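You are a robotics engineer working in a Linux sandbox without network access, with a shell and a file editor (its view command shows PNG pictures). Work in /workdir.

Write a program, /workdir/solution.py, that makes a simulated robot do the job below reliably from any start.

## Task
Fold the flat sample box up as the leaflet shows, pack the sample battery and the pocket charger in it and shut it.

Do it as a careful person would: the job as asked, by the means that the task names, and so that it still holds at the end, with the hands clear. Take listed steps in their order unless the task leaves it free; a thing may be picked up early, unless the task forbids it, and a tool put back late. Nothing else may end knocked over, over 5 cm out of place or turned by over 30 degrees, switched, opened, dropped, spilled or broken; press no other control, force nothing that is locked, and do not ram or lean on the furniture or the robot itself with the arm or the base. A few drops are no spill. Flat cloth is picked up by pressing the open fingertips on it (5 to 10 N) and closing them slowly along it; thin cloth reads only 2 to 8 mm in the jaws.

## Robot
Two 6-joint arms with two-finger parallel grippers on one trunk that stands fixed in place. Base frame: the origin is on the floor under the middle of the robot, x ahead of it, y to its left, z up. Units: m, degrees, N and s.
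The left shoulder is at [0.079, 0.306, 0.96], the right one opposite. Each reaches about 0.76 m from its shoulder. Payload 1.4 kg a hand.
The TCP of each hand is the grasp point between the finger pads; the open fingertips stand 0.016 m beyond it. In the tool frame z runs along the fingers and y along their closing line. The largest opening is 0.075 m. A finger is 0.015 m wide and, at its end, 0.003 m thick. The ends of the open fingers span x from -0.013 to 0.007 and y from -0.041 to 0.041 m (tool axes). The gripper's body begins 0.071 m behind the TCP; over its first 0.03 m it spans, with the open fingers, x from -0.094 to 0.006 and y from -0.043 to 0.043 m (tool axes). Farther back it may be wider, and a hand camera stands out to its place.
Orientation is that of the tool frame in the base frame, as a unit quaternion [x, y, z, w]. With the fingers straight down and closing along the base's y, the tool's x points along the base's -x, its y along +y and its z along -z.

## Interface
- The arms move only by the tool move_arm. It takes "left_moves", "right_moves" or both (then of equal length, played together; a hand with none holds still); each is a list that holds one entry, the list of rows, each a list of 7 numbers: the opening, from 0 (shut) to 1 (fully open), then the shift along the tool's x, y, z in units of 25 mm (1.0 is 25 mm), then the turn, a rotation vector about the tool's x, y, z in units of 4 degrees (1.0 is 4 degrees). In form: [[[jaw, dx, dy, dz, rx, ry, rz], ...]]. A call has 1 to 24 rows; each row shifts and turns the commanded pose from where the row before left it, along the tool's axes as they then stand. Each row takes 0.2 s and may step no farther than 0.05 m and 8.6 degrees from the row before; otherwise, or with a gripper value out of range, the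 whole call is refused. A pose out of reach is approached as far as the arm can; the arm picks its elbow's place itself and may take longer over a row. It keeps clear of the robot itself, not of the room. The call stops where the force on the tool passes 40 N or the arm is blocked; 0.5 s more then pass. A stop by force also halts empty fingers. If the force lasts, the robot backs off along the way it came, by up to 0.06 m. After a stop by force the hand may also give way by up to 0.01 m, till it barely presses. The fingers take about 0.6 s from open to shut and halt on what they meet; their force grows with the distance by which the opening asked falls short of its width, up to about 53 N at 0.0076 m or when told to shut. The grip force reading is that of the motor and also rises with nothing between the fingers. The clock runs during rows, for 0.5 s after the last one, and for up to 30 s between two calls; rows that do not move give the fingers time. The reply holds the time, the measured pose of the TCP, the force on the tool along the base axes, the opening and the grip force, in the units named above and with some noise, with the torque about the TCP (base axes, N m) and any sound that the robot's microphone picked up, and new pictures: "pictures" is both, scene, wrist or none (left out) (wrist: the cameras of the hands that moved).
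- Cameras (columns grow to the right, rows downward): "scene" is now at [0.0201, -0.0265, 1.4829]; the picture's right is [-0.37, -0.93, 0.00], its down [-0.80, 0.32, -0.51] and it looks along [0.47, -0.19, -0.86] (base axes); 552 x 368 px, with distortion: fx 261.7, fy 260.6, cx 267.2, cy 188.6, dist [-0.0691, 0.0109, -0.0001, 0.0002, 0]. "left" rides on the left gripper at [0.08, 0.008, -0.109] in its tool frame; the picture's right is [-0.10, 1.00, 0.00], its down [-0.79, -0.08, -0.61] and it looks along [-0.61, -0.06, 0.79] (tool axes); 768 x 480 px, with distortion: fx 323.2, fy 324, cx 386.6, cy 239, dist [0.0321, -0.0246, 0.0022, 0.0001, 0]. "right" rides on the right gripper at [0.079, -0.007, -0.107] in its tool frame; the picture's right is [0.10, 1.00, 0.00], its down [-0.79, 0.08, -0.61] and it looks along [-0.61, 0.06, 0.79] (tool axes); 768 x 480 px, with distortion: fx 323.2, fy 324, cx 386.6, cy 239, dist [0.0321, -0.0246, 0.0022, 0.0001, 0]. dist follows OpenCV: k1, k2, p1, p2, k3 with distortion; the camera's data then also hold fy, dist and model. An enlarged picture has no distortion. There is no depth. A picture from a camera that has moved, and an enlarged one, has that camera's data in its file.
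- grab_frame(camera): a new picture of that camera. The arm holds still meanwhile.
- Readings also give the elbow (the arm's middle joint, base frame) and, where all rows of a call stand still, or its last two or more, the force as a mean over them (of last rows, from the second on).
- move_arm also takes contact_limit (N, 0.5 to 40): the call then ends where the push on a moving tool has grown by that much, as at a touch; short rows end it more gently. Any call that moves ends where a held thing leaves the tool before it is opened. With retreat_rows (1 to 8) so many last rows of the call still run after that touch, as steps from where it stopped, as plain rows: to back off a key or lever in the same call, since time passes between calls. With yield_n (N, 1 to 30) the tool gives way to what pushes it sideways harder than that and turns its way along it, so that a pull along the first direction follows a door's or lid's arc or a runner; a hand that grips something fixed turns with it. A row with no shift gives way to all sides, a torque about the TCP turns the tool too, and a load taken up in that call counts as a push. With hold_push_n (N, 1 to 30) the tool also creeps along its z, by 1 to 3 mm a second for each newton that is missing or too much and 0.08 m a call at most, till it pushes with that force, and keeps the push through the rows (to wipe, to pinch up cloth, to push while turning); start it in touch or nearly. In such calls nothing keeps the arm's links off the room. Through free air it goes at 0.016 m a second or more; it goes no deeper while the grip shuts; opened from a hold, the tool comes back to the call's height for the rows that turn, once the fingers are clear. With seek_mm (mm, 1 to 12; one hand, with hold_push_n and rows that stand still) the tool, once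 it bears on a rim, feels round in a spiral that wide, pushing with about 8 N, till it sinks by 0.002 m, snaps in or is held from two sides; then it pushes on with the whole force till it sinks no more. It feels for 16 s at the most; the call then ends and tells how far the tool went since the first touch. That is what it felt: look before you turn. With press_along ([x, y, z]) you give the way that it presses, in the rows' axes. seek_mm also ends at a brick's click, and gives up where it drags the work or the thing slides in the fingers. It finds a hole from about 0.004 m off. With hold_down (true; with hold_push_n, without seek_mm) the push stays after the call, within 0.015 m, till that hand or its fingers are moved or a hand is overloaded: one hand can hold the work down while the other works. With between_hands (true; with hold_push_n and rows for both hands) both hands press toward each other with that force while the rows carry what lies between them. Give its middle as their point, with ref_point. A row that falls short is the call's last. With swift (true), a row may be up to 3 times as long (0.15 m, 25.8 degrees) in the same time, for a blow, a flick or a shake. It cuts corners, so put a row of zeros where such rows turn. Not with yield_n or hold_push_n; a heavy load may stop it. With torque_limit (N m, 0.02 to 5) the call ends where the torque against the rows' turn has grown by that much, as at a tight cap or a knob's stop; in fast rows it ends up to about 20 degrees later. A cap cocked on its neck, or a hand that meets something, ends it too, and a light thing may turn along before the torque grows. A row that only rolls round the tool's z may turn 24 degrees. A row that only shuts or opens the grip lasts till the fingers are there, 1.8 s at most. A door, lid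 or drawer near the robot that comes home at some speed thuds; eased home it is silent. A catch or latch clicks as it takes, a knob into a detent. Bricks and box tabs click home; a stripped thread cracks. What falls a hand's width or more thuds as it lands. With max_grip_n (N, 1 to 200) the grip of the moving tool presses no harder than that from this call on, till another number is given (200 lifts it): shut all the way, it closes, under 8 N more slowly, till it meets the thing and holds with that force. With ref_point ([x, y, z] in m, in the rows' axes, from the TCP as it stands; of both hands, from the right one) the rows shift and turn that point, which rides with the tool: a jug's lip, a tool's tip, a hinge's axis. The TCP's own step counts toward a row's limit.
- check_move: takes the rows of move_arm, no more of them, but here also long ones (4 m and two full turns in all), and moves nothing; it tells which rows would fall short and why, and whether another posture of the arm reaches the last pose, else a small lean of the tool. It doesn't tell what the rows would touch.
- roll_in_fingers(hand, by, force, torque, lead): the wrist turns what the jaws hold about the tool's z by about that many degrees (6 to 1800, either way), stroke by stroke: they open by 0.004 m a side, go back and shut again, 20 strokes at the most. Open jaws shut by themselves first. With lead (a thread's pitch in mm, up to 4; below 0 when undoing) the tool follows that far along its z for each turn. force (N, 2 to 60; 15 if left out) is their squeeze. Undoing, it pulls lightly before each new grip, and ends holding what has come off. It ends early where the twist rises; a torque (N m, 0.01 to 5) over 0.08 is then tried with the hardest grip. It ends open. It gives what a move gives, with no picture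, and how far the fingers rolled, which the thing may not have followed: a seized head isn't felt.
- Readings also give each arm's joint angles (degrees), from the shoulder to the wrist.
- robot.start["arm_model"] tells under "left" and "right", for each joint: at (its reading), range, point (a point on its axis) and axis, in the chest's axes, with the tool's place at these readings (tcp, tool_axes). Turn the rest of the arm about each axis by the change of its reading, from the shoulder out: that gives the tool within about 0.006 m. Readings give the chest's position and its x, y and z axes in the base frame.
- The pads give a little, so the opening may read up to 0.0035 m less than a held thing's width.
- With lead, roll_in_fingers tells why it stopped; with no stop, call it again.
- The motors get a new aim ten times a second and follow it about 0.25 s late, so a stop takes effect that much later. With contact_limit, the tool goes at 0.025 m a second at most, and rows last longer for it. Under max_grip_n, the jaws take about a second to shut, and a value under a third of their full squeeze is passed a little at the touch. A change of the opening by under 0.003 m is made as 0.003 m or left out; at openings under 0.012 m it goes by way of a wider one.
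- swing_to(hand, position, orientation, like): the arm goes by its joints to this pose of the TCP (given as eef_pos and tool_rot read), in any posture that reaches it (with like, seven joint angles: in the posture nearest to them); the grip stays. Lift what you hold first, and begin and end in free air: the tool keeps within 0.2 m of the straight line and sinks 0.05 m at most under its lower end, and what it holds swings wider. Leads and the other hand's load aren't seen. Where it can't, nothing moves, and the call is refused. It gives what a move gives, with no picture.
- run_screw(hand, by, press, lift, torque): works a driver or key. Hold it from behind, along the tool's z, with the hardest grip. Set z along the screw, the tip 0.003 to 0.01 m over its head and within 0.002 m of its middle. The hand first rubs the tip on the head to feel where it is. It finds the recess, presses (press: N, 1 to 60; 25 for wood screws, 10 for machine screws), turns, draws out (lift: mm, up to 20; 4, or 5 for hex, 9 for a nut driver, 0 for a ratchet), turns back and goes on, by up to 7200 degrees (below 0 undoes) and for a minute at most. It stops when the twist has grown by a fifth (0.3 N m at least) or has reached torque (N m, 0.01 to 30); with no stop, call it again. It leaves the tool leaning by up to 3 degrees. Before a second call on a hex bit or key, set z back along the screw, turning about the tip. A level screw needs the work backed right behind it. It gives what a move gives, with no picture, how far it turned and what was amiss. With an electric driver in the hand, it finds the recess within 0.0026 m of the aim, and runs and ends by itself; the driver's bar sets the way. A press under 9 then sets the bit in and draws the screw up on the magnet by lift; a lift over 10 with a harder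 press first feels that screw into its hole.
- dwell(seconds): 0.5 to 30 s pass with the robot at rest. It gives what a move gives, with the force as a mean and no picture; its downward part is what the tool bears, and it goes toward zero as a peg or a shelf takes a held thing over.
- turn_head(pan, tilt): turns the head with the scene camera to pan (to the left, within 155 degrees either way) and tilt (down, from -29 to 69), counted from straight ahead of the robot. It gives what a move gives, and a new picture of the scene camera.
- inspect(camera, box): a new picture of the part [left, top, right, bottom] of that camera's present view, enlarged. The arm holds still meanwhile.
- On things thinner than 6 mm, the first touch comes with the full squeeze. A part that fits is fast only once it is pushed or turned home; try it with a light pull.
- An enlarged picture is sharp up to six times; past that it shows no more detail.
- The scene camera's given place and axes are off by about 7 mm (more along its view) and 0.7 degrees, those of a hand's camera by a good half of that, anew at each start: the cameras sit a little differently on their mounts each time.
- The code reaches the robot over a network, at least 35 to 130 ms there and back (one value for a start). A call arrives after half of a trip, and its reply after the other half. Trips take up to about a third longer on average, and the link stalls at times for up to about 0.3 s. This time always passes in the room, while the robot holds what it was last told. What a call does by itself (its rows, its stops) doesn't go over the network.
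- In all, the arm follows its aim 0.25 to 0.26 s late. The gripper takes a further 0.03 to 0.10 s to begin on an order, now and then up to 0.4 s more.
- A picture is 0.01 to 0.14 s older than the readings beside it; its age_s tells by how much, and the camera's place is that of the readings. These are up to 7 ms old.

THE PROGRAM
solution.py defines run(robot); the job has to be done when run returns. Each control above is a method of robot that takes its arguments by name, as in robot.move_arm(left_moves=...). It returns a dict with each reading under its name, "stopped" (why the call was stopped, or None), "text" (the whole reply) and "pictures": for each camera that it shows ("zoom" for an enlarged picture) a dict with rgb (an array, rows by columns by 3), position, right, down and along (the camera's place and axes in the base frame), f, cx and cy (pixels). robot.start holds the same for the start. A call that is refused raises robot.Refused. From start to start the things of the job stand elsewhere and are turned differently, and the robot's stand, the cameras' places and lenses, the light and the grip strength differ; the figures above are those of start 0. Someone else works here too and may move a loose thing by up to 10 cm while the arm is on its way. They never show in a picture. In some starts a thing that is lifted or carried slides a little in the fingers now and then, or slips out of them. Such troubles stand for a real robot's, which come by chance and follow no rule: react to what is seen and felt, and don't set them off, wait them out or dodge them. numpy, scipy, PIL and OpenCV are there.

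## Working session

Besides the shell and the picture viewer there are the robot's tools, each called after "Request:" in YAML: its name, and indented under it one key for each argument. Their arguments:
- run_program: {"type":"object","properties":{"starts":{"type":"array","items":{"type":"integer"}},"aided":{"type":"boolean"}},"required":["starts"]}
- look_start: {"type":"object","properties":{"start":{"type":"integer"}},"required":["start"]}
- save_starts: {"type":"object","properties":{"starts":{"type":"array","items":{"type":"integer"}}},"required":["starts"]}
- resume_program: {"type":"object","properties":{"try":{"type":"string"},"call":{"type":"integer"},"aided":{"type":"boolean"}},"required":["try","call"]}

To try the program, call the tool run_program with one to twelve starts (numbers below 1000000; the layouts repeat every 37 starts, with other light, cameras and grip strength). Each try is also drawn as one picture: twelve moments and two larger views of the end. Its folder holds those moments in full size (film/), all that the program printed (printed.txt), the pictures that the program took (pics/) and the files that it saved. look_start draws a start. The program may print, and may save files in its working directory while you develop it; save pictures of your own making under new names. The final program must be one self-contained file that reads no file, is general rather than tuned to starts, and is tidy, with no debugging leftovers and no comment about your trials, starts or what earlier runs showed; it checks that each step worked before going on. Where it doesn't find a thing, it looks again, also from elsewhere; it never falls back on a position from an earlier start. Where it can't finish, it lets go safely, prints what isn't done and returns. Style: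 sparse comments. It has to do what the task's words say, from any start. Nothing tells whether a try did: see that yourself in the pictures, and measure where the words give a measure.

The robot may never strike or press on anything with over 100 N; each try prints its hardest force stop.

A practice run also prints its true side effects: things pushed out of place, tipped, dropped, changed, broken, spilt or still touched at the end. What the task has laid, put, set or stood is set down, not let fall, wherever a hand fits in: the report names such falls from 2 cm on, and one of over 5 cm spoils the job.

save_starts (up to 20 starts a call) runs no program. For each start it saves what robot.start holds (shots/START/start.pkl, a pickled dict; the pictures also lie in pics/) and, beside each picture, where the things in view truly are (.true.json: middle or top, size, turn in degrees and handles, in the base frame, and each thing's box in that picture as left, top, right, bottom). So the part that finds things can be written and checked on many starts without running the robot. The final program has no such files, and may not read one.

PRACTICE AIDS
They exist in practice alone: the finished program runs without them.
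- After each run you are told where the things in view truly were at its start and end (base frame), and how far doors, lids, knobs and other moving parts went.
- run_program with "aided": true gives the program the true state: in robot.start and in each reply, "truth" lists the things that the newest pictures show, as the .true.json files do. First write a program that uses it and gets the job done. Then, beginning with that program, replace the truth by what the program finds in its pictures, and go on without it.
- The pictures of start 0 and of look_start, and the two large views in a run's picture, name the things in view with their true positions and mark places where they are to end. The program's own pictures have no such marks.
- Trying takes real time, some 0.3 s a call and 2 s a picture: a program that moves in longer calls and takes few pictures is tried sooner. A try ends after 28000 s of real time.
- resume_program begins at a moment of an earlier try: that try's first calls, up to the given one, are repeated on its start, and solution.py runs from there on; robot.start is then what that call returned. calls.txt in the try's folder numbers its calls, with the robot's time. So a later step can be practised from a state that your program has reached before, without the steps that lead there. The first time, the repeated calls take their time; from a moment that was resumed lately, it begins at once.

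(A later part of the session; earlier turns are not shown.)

View /workdir/pics/s.png

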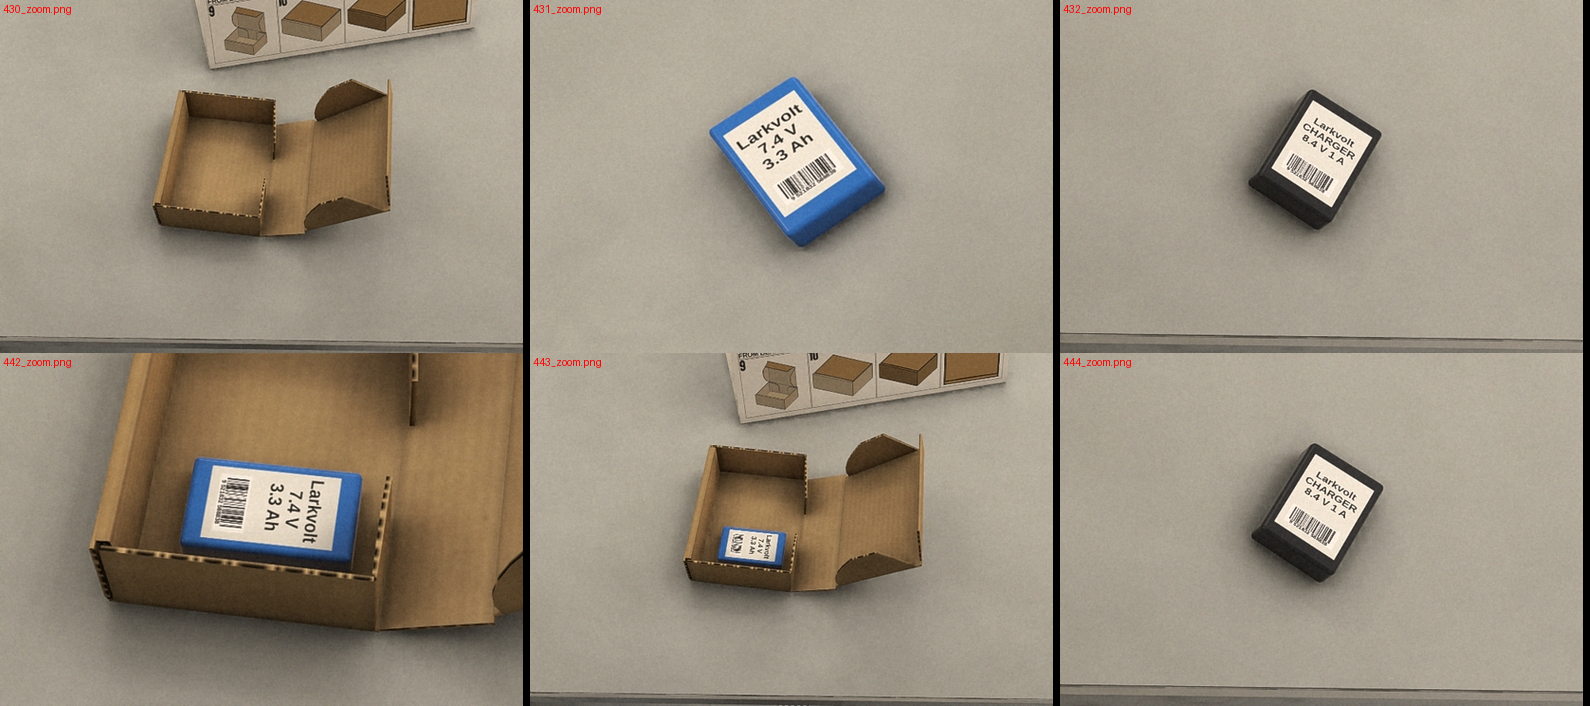

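```bash
cd /workdir && wc -l src/*.py
```

```text
  248 src/a_arm.py
  191 src/b_rig.py
  158 src/c_box.py
  260 src/d_sight.py
  228 src/e_cell.py
  411 src/f_folds.py
  289 src/g_job.py
 1785 total
```

```bash
cd /workdir && cat src/a_arm.py src/b_rig.py
```

```text
"""Fold the flat sample box, pack the battery and the charger in it, and shut it."""
import collections
import contextlib
import copy
import functools
import itertools

import cv2
import numpy as np
from scipy.ndimage import map_coordinates
from scipy.spatial import cKDTree
from scipy.spatial.transform import Rotation

X, Y, Z = np.eye(3)
ZERO = np.zeros(3)
TABLE = 0.74
HANDS = ('left', 'right')
OPENING = 0.075
TIP = 0.016 * Z
STIFFNESS = np.array([80, 80, 80, 10, 10, 10.0])


def vec(*values):
    return np.array(values, float)


def unit(v):
    return np.asarray(v, float) / np.linalg.norm(v)


def cross(a, b):
    return np.stack([a[..., 1] * b[..., 2] - a[..., 2] * b[..., 1],
                     a[..., 2] * b[..., 0] - a[..., 0] * b[..., 2],
                     a[..., 0] * b[..., 1] - a[..., 1] * b[..., 0]], -1)


def expm(v):
    return cv2.Rodrigues(np.asarray(v, float))[0]


def logm(R):
    return Rotation.from_matrix(R).as_rotvec()


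def rot(axis, degrees):
    return expm(axis * np.radians(degrees))


def sincos(degrees):
    return np.sin(np.radians(degrees)), np.cos(np.radians(degrees))


def wrap(degrees, period=360):
    return (degrees + period / 2) % period - period / 2


def tool(azimuth, tilt=0, roll=0):
    """Fingers down, the hand's camera looking toward azimuth, fingers tilted that way."""
    return rot(Z, azimuth) @ rot(Y, -tilt) @ np.diag([-1.0, 1, -1]) @ rot(Z, roll)


def tool_axes(x, z):
    return np.c_[x, cross(z, x), z]


def climb(score, x, steps, rounds=4):
    """Pattern search for the highest score, with steps that halve from round to round."""
    best = score(x)
    for size in 0.5 ** np.arange(rounds):
        better = True
        while better:
            better = False
            for step in np.vstack([steps, -steps]) * size:
                while (value := score(x + step)) > best:
                    x, best, better = x + step, value, True
    return x, best


class Hitch(Exception):
    """A step cannot go on as planned."""


class Pose:
    """A place for the fingertips (or the point `at` beside them), and the force they exert."""

    def __init__(self, point, R, jaw=None, force=ZERO, at=ZERO):
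        self.tip, self.R, self.jaw, self.force, self.at = point - R @ at, R, jaw, force, at

    def but(self, shift=ZERO, jaw=None, force=ZERO):
        jaw = self.jaw if jaw is None else jaw
        return Pose(self.tip + self.R @ self.at + shift, self.R, jaw, force, self.at)


# The hand and forearm as balls (x, y, z, radius in mm), each set in its own link's frame.
FINGER = np.array([[0, 1, -5, 4], [-5, 3, -15, 6], [2, 4, -28, 5], [-20, 4, -28, 6], [0, 8, -50, 8],
                   [-20, 8, -50, 9], [-40, 8, -52, 7], [-3, 13, -75, 11], [-30, 13, -75, 13],
                   [-57, 13, -75, 13], [-84, 13, -78, 10]]) / 1e3
GUARD = np.array([[-9, 22, -6, 4], [-61, 8, -30, 3]]) / 1e3
PALM = np.array([[x, 23, z, 18] for x in (-74, -44, -14) for z in (-107, -135)]
                + [[-96, 24, -77, 5], [-7, 40, -93, 5], [-75, 48, -93, 4], [-45, 4, -169, 29],
                   [-92, 11, -128, 4], [-26, 18, -147, 10], [30, 0, -140, 9], [50, 8, -135, 8],
                   [88, 3, -137, 19]]) / 1e3
WRIST = np.array([[4, 30, 12, 30], [14, 41, -13, 16], [1, 11, -3, 29], [-13, 38, -12, 20]]) / 1e3
LINK = np.array([[-17, -3, 2, 49], [-80, 12, -78, 20], [-66, -6, -62, 39], [-11, 15, -9, 35],
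                 [19, 0, 6, 47], [-74, 0, -39, 33]]) / 1e3
FOREARM = np.array([[-47, 0, 21, 39], [-104, 0, 25, 38], [-150, 0, 23, 42],
                    [-196, 0, 21, 55]]) / 1e3
UPPER_ARM = np.array([[0, 0, z, r] for z, r in ((110, 34), (145, 34), (180, 36), (220, 44),
                                                (264, 50))]) / 1e3
LOAD = np.array([[x, y, -4, 9] for x in (-35, 0, 35) for y in (-17, 17)]) / 1e3
SOLID = slice(0, -2 * len(GUARD))


def gap(a, b):
    squares = (a[:, None, :3] ** 2).sum(2) + (b[:, :3] ** 2).sum(1) - 2 * a[:, :3] @ b[:, :3].T
    return (np.sqrt(np.maximum(squares, 0)) - a[:, 3:] - b[:, 3]).min()


def trunk_gap(balls):
    dx, dz = balls[:, 0] - 0.166, balls[:, 2] - 0.868
    outside = np.hypot(np.maximum(dx, 0), np.maximum(dz, 0))
    return (outside + np.minimum(np.maximum(dx, dz), 0) - balls[:, 3]).min()


class Arm:
    """Kinematics of one arm, with the learnt difference between its readings and the truth."""
    JOINTS = [0, 1, 3, 4, 5, 6]

    def __init__(self, start, name):
        model, chest = start['arm_model'][name], np.array(start['chest position'])
        at, axis, point, limits = (np.array(model[k])[self.JOINTS]
                                   for k in ('at', 'axis', 'point', 'range'))
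        self.name, self.side, self.flip = name, 1 if name == 'left' else -1, np.ones(3)
        self.at, self.limits = np.radians(at), np.radians(limits + [0.7, -0.7]).T
        self.axis, self.point = np.array([unit(a) for a in axis]), point + chest
        self.tcp = model['tcp'] + chest
        self.R0 = Rotation.from_matrix(np.array(model['tool_axes']).T).as_matrix()
        self.error = np.zeros(9)  # six joint offsets and a shift of the whole arm
        self.doubt = np.diag([.015, .012, .012, .04, .04, .03, .013, .013, .006]) ** 2
        self.mounts, self.sightings = [], 0
        self.read(start)
        self.command, self.aim, self.jaw = (self.p, self.R), self.q, min(1, self.width / OPENING)

    def mirror(self):
        m = self.flip = vec(1, -1, 1)
        self.side, self.axis, self.point = -self.side, -self.axis * m, self.point * m
        (self.tcp, self.R0), (self.p, self.R), self.command = (
            (p * m, R * np.outer(m, m))
            for p, R in ((self.tcp, self.R0), (self.p, self.R), self.command))

    def read(self, reply):
        m = self.flip
        self.p = reply[self.name + '_eef_pos'] * m
        self.R = Rotation.from_quat(reply[self.name + '_tool_rot']).as_matrix() * np.outer(m, m)
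        self.width = reply[self.name + '_grip_width']
        self.joints = np.array(reply[self.name + '_joint angles'])
        self.q = self.ik(self.p, self.R, np.radians(self.joints[self.JOINTS]))[0]

    def fk(self, q):
        R, t, points, axes = np.eye(3), ZERO, np.empty((6, 3)), np.empty((6, 3))
        for k in range(6):
            points[k], axes[k] = R @ self.point[k] + t, R @ self.axis[k]
            R = R @ expm(self.axis[k] * (q[k] - self.at[k]))
            t = points[k] - R @ self.point[k]
        return R @ self.tcp + t, R @ self.R0, points, axes

    def ik(self, p, R, q, offsets=0):
        for _ in range(40):
            tcp, S, points, axes = self.fk(q + offsets)
            miss = np.concatenate([p - tcp, 0.2 * logm(R @ S.T)])
            J = np.vstack([cross(axes, tcp - points).T, 0.2 * axes.T])
            J = J * (np.clip(q + J.T @ miss, *self.limits) != q)
            damping = 1e-5 + 0.1 * np.linalg.norm(miss)
            step = np.linalg.solve(J.T @ J + damping * np.eye(6), J.T @ miss)
            q = np.clip(q + step, *self.limits)
            if step @ step < 1e-7:
                break
        return q, np.linalg.norm(miss)

    def real(self, q=None):
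        p, R = self.fk((self.q if q is None else q) + self.error[:6])[:2]
        return p + R @ TIP + self.error[6:], R

    def solve(self, tip, R, seed=None):
        """The joint readings at which the fingertips truly lie at this pose, and the miss."""
        if seed is None:
            heading = np.arctan2(0.3 - tip[1] * self.side, tip[0] - 0.06)
            seed = np.r_[heading, np.radians([35, 90, 35, 90, 0])]
            roll = logm(self.fk(seed)[1].T @ R)[2] * (self.axis[5] @ self.R0[:, 2])
            seed[5] = np.clip(roll, -1.9, 1.9)
        return self.ik(tip - R @ TIP - self.error[6:], R, seed, self.error[:6])

    def jacobian(self, q, at=ZERO):
        tcp, R, points, axes = self.fk(q + self.error[:6])
        return np.vstack([cross(axes, tcp + R @ (TIP + at) - points).T, axes.T])

    def loaded(self, q, pose):
        """The command under which the soft joints rest at q and exert the pose's force."""
        return np.clip(q + self.jacobian(q, pose.at)[:3].T @ pose.force / STIFFNESS, *self.limits)

    def slack(self, q, command):
        """Roughly how far the hand is from a joint's end or from a straight elbow."""
        return min(0.15 * np.abs(command - self.limits).min(), 0.55 * (1 - np.cos(q[2] / 2)) - 0.004)

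    def felt(self, at=ZERO):
        torque = STIFFNESS * (self.ik(*self.command, self.q)[0] - self.q)
        weight = 1 / vec(1, 1, 1, .12, .12, .12)
        J = self.jacobian(self.q, at)[:3].T
        return np.linalg.lstsq(J * weight[:, None], torque * weight, rcond=None)[0]

    def learn(self, tip, R, noise):
        p, S = self.real()
        H = np.c_[self.jacobian(self.q), np.eye(6)[:, :3]]
        miss = np.r_[tip - p, logm(R @ S.T)]
        spread = H @ self.doubt @ H.T + noise + np.diag([.001] * 3 + [.007] * 3) ** 2
        if miss @ np.linalg.solve(spread, miss) < 60:
            gain = self.doubt @ H.T @ np.linalg.inv(spread)
            self.error, self.doubt = self.error + gain @ miss, self.doubt - gain @ H @ self.doubt
            self.sightings += 1

    def balls(self, q, jaw, true=True):
        """The arm's body, where it truly is or where the robot believes it to be."""
        p, R, points, axes = self.fk(q + self.error[:6] * true)
        width, load = (self.width, LOAD) if self.laden() else (jaw * OPENING, LOAD[:0])
        tip, half, M = p + R @ TIP, R[:, 1] * width / 2, R * [1, -1, 1]
        forearm = cross(unit(points[3] - points[2]), axes[3])
        wrist, link, fore, upper = (np.c_[cross(y, z), y, z] for y, z in (
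            (axes[4], axes[5]), (axes[3], axes[4]), (axes[3], forearm),
            (axes[1], unit(points[2] - points[1]))))
        parts = ((FINGER, tip + half, R), (FINGER, tip - half, M), (PALM, tip, R), (PALM, tip, M),
                 (WRIST, points[4], wrist), (LINK, points[3], link), (FOREARM, points[3], fore),
                 (UPPER_ARM, points[1], upper), (load, tip, R),
                 (GUARD, tip + half, R), (GUARD, tip - half, M))
        centres = np.concatenate([origin + b[:, :3] @ S.T for b, origin, S in parts])
        return np.c_[centres + self.error[6:] * true, np.concatenate([b[:, 3] for b, *_ in parts])]

    def laden(self):
        return self.jaw == 0 and self.width > 0.03

    def body(self, q, jaw, command=None):
        return self.balls(q, jaw), self.balls(q if command is None else command, jaw, False)

    def outline(self):
        """The whole arm as balls, for leaving it out of a picture."""
        joints = self.fk(self.q)[2]
        return np.r_[self.balls(self.q, self.width / OPENING, False)[SOLID],
                     np.c_[np.linspace(joints[1], joints[2], 8), [0.05] * 8],
                     np.c_[np.linspace(joints[2], joints[3], 8), [0.045] * 8]]
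def arms_gap(body, other):
    return min(gap(body[0], other[0]) - 0.004, gap(body[1], other[1]) - 0.01)


def room(body, other, obstacles):
    """How far an arm is from the other arm, the trunk and the obstacles."""
    return min(arms_gap(body, other), trunk_gap(body[1]) - 0.01, gap(body[0][SOLID], obstacles) + 0.005)


class Rig:
    """Moves the arms through true poses. Left and right swap when the world is mirrored."""

    def __init__(self, robot):
        self.robot, self.clicks = robot, 0
        self.left, self.right = self.arms = [Arm(robot.start, name) for name in HANDS]

    def obstacles(self):
        return np.zeros((1, 4))

    def other(self, arm):
        return self.right if arm is self.left else self.left

    def call(self, control, **arguments):
        try:
            reply = getattr(self.robot, control)(**arguments)
        except self.robot.Refused as refusal:
            raise Hitch(str(refusal))
        if 'left_eef_pos' in reply:
            for arm in self.arms:
                arm.read(reply)
        self.clicks += str(reply.get('heard')).count('click')
        return reply

    def wait(self, seconds):
        self.call('dwell', seconds=seconds)

    def legs(self, arm, way, q=None):
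        jaw = arm.jaw
        for pose in way:
            q, miss = arm.solve(pose.tip, pose.R, q)
            if miss > 0.02:
                raise Hitch('a pose is out of reach')
            jaw = jaw if pose.jaw is None else pose.jaw
            yield q, arm.loaded(q, pose), jaw

    def rows(self, ways, step, turn):
        """The rows of each arm, each with the aim and command that it leaves behind."""
        length = max(map(len, ways.values()))
        legs = [self.legs(arm, way + way[-1:] * (length - len(way)), arm.aim)
                for arm, way in ways.items()]
        rows, now = {arm: [] for arm in ways}, {arm: arm.command for arm in ways}
        for leg in zip(*legs):
            moves = {}
            for arm, (q, command, jaw) in zip(ways, leg):
                (p, R), (goal, S) = now[arm], arm.fk(command)[:2]
                moves[arm] = q, jaw, goal - p, logm(R.T @ S)
            count = 1 + int(max(max(np.linalg.norm(shift) / step,
                                    np.degrees(np.linalg.norm(spin)) / turn)
                                for _, _, shift, spin in moves.values()))
            for arm, (q, jaw, shift, spin) in moves.items():
                for _ in range(count):
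                    p, R = now[arm]
                    row = np.r_[jaw, R.T @ shift * arm.flip / 0.025 / count,
                                np.degrees(spin) * arm.flip * arm.flip[1] / 4 / count]
                    now[arm] = p + shift / count, R @ expm(spin / count)
                    rows[arm].append((row.tolist(), q, now[arm]))
        return rows

    def go(self, ways, step=0.02, turn=8, **options):
        """Plays a list of poses for each arm in ways, pose by pose together."""
        rows = self.rows(ways, step, turn)
        for first in range(0, max(map(len, rows.values())), 24):
            played = {arm: rows[arm][first:first + 24] for arm in rows}
            moves = {arm.name + '_moves': [[row for row, *_ in played[arm]]] for arm in rows}
            reply = self.call('move_arm', **moves, **options)
            trouble = None
            for arm in rows:
                row, arm.aim, arm.command = played[arm][-1]
                arm.jaw = row[0]
                short = [reply[key] for key in reply if key.startswith(arm.name + ' hand')]
                if short or reply['stopped']:
                    arm.aim, arm.command = arm.q, (arm.p, arm.R)
                    trouble = reply['stopped'] or short[0]
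            if trouble:
                raise Hitch(trouble)

    def arrive(self, goals):
        """Leads the commands on till the fingertips have been drawn level with their goals."""
        leads = dict.fromkeys(goals, ZERO)
        for _ in range(4):
            lags = {arm: (pose.tip - arm.real()[0]) * [1, 1, 0] for arm, pose in goals.items()}
            if max(map(np.linalg.norm, lags.values())) < 0.002:
                break
            leads = {arm: leads[arm] + lags[arm].clip(-0.012, 0.012) for arm in goals}
            self.go({arm: [pose.but(leads[arm], force=pose.force)] * 2 for arm, pose in goals.items()})

    def route(self, arm, goal, jaw):
        """A path of the joints to goal, with detours where the direct one is tight."""
        other, obstacles, random = self.other(arm), self.obstacles(), np.random.default_rng(0)
        other = other.body(other.aim, other.jaw)

        def space(q):
            body = arm.body(q, jaw)
            lowest = (body[0][SOLID, 2] - body[0][SOLID, 3]).min()
            return min(room(body, other, obstacles), lowest - TABLE + 0.005, 0.1 * (q[2] - 0.3))

        def shifted(q, shift):
            tip, R = arm.real(q)
            return arm.solve(tip + shift, R, q)[0]

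        def astray(q):
            return shifted(q, random.normal(vec(0, 0.04 * arm.side, 0.06), 0.04))

        def detours():
            yield []
            for up in np.outer((0.04, 0.08, 0.12, 0.16), Z):
                for shares in ((0.5,), (0.3, 0.85), (0.15, 0.7), (0, 1)):
                    yield [shifted(arm.aim + u * (goal - arm.aim), up) for u in shares]
            for _ in range(60):
                a, b = astray(arm.aim), astray(goal)
                yield [a, b]
                yield [a, np.clip(random.normal(astray((a + b) / 2), 0.15), *arm.limits), b]

        def points(via, step):
            path = [arm.aim, *via, goal]
            return [a + (b - a) * u for a, b in zip(path, path[1:]) for u in
                    np.linspace(0, 1, int(np.abs(b - a) @ [5, 5, 4, 2.5, 2, 1] / step) + 2)[1:]]

        ends = [(arm.real(q)[0], space(q)) for q in (arm.aim, goal)]
        best, best_slack = [], -1
        for via in detours():
            slack = 1
            for q in points(via, 0.25)[:-1]:
                tip = arm.real(q)[0]
                wanted = min(there + 0.15 * np.linalg.norm(tip - end) for end, there in ends)
                slack = min(slack, space(q) - min(0.025, wanted - 0.002))
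                if slack < best_slack:
                    break
            if slack > best_slack:
                best, best_slack = via, slack
            if slack >= 0:
                break
        return points(best, 0.8)

    def travel(self, goals):
        """Takes one arm after the other through free air to its goal."""
        for arm, pose in goals.items():
            q, miss = arm.solve(pose.tip, pose.R)
            if miss > 0.02:
                raise Hitch('a pose is out of reach')
            jaw = arm.jaw if pose.jaw is None else pose.jaw
            path = self.route(arm, q, max(jaw, arm.jaw))
            self.go({arm: [Pose(*arm.real(q), jaw) for q in path]}, step=0.048, turn=8.5)

    def park(self):
        for arm in sorted(self.arms, key=lambda arm: -arm.p[2]):
            rest = vec(0.27, 0.5 * arm.side, 0.96)
            if np.linalg.norm(arm.real()[0] - rest) > 0.05:
                self.travel({arm: Pose(rest, tool(0), 0)})

    def reset_commands(self):
        """Makes the robot's commanded poses the ones that are kept here."""
        for arm in self.arms:
            arm.aim, arm.command = arm.q, arm.fk(arm.q)[:2]
            p, R = arm.command
            orientation = Rotation.from_matrix(R * np.outer(arm.flip, arm.flip)).as_quat()
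            self.call('swing_to', hand=arm.name, position=(p * arm.flip).tolist(),
                      orientation=orientation.tolist(), like=arm.joints.tolist())

    def set_down(self, arm):
        tip, R = arm.real()
        for z in np.arange(tip[2], TABLE - 0.015, -0.01):
            self.go({arm: [Pose(vec(*tip[:2], z), R)]})
            if arm.felt()[2] < -5:
                break

    def let_go(self):
        """Sets down and opens what is gripped, and backs both hands off along their fingers."""
        for arm in sorted(self.arms, key=lambda arm: -arm.p[2]):
            if arm.laden():
                with contextlib.suppress(Hitch):
                    self.set_down(arm)
            tip, R = arm.real()
            if tip[2] < TABLE + 0.2 or arm.width > 0.001:
                jaw = min(1, arm.width / OPENING + 0.25) if arm.width > 0.001 else 0
                here, back = Pose(tip, R, jaw), -0.04 * R[:, 2]
                arm.aim = arm.q
                for way in ([Pose(tip, R), here, here, here], [here.but(back)],
                            [here.but(back + 0.03 * Z)]):
                    with contextlib.suppress(Hitch):
                        self.go({arm: way}, max_grip_n=200)
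```

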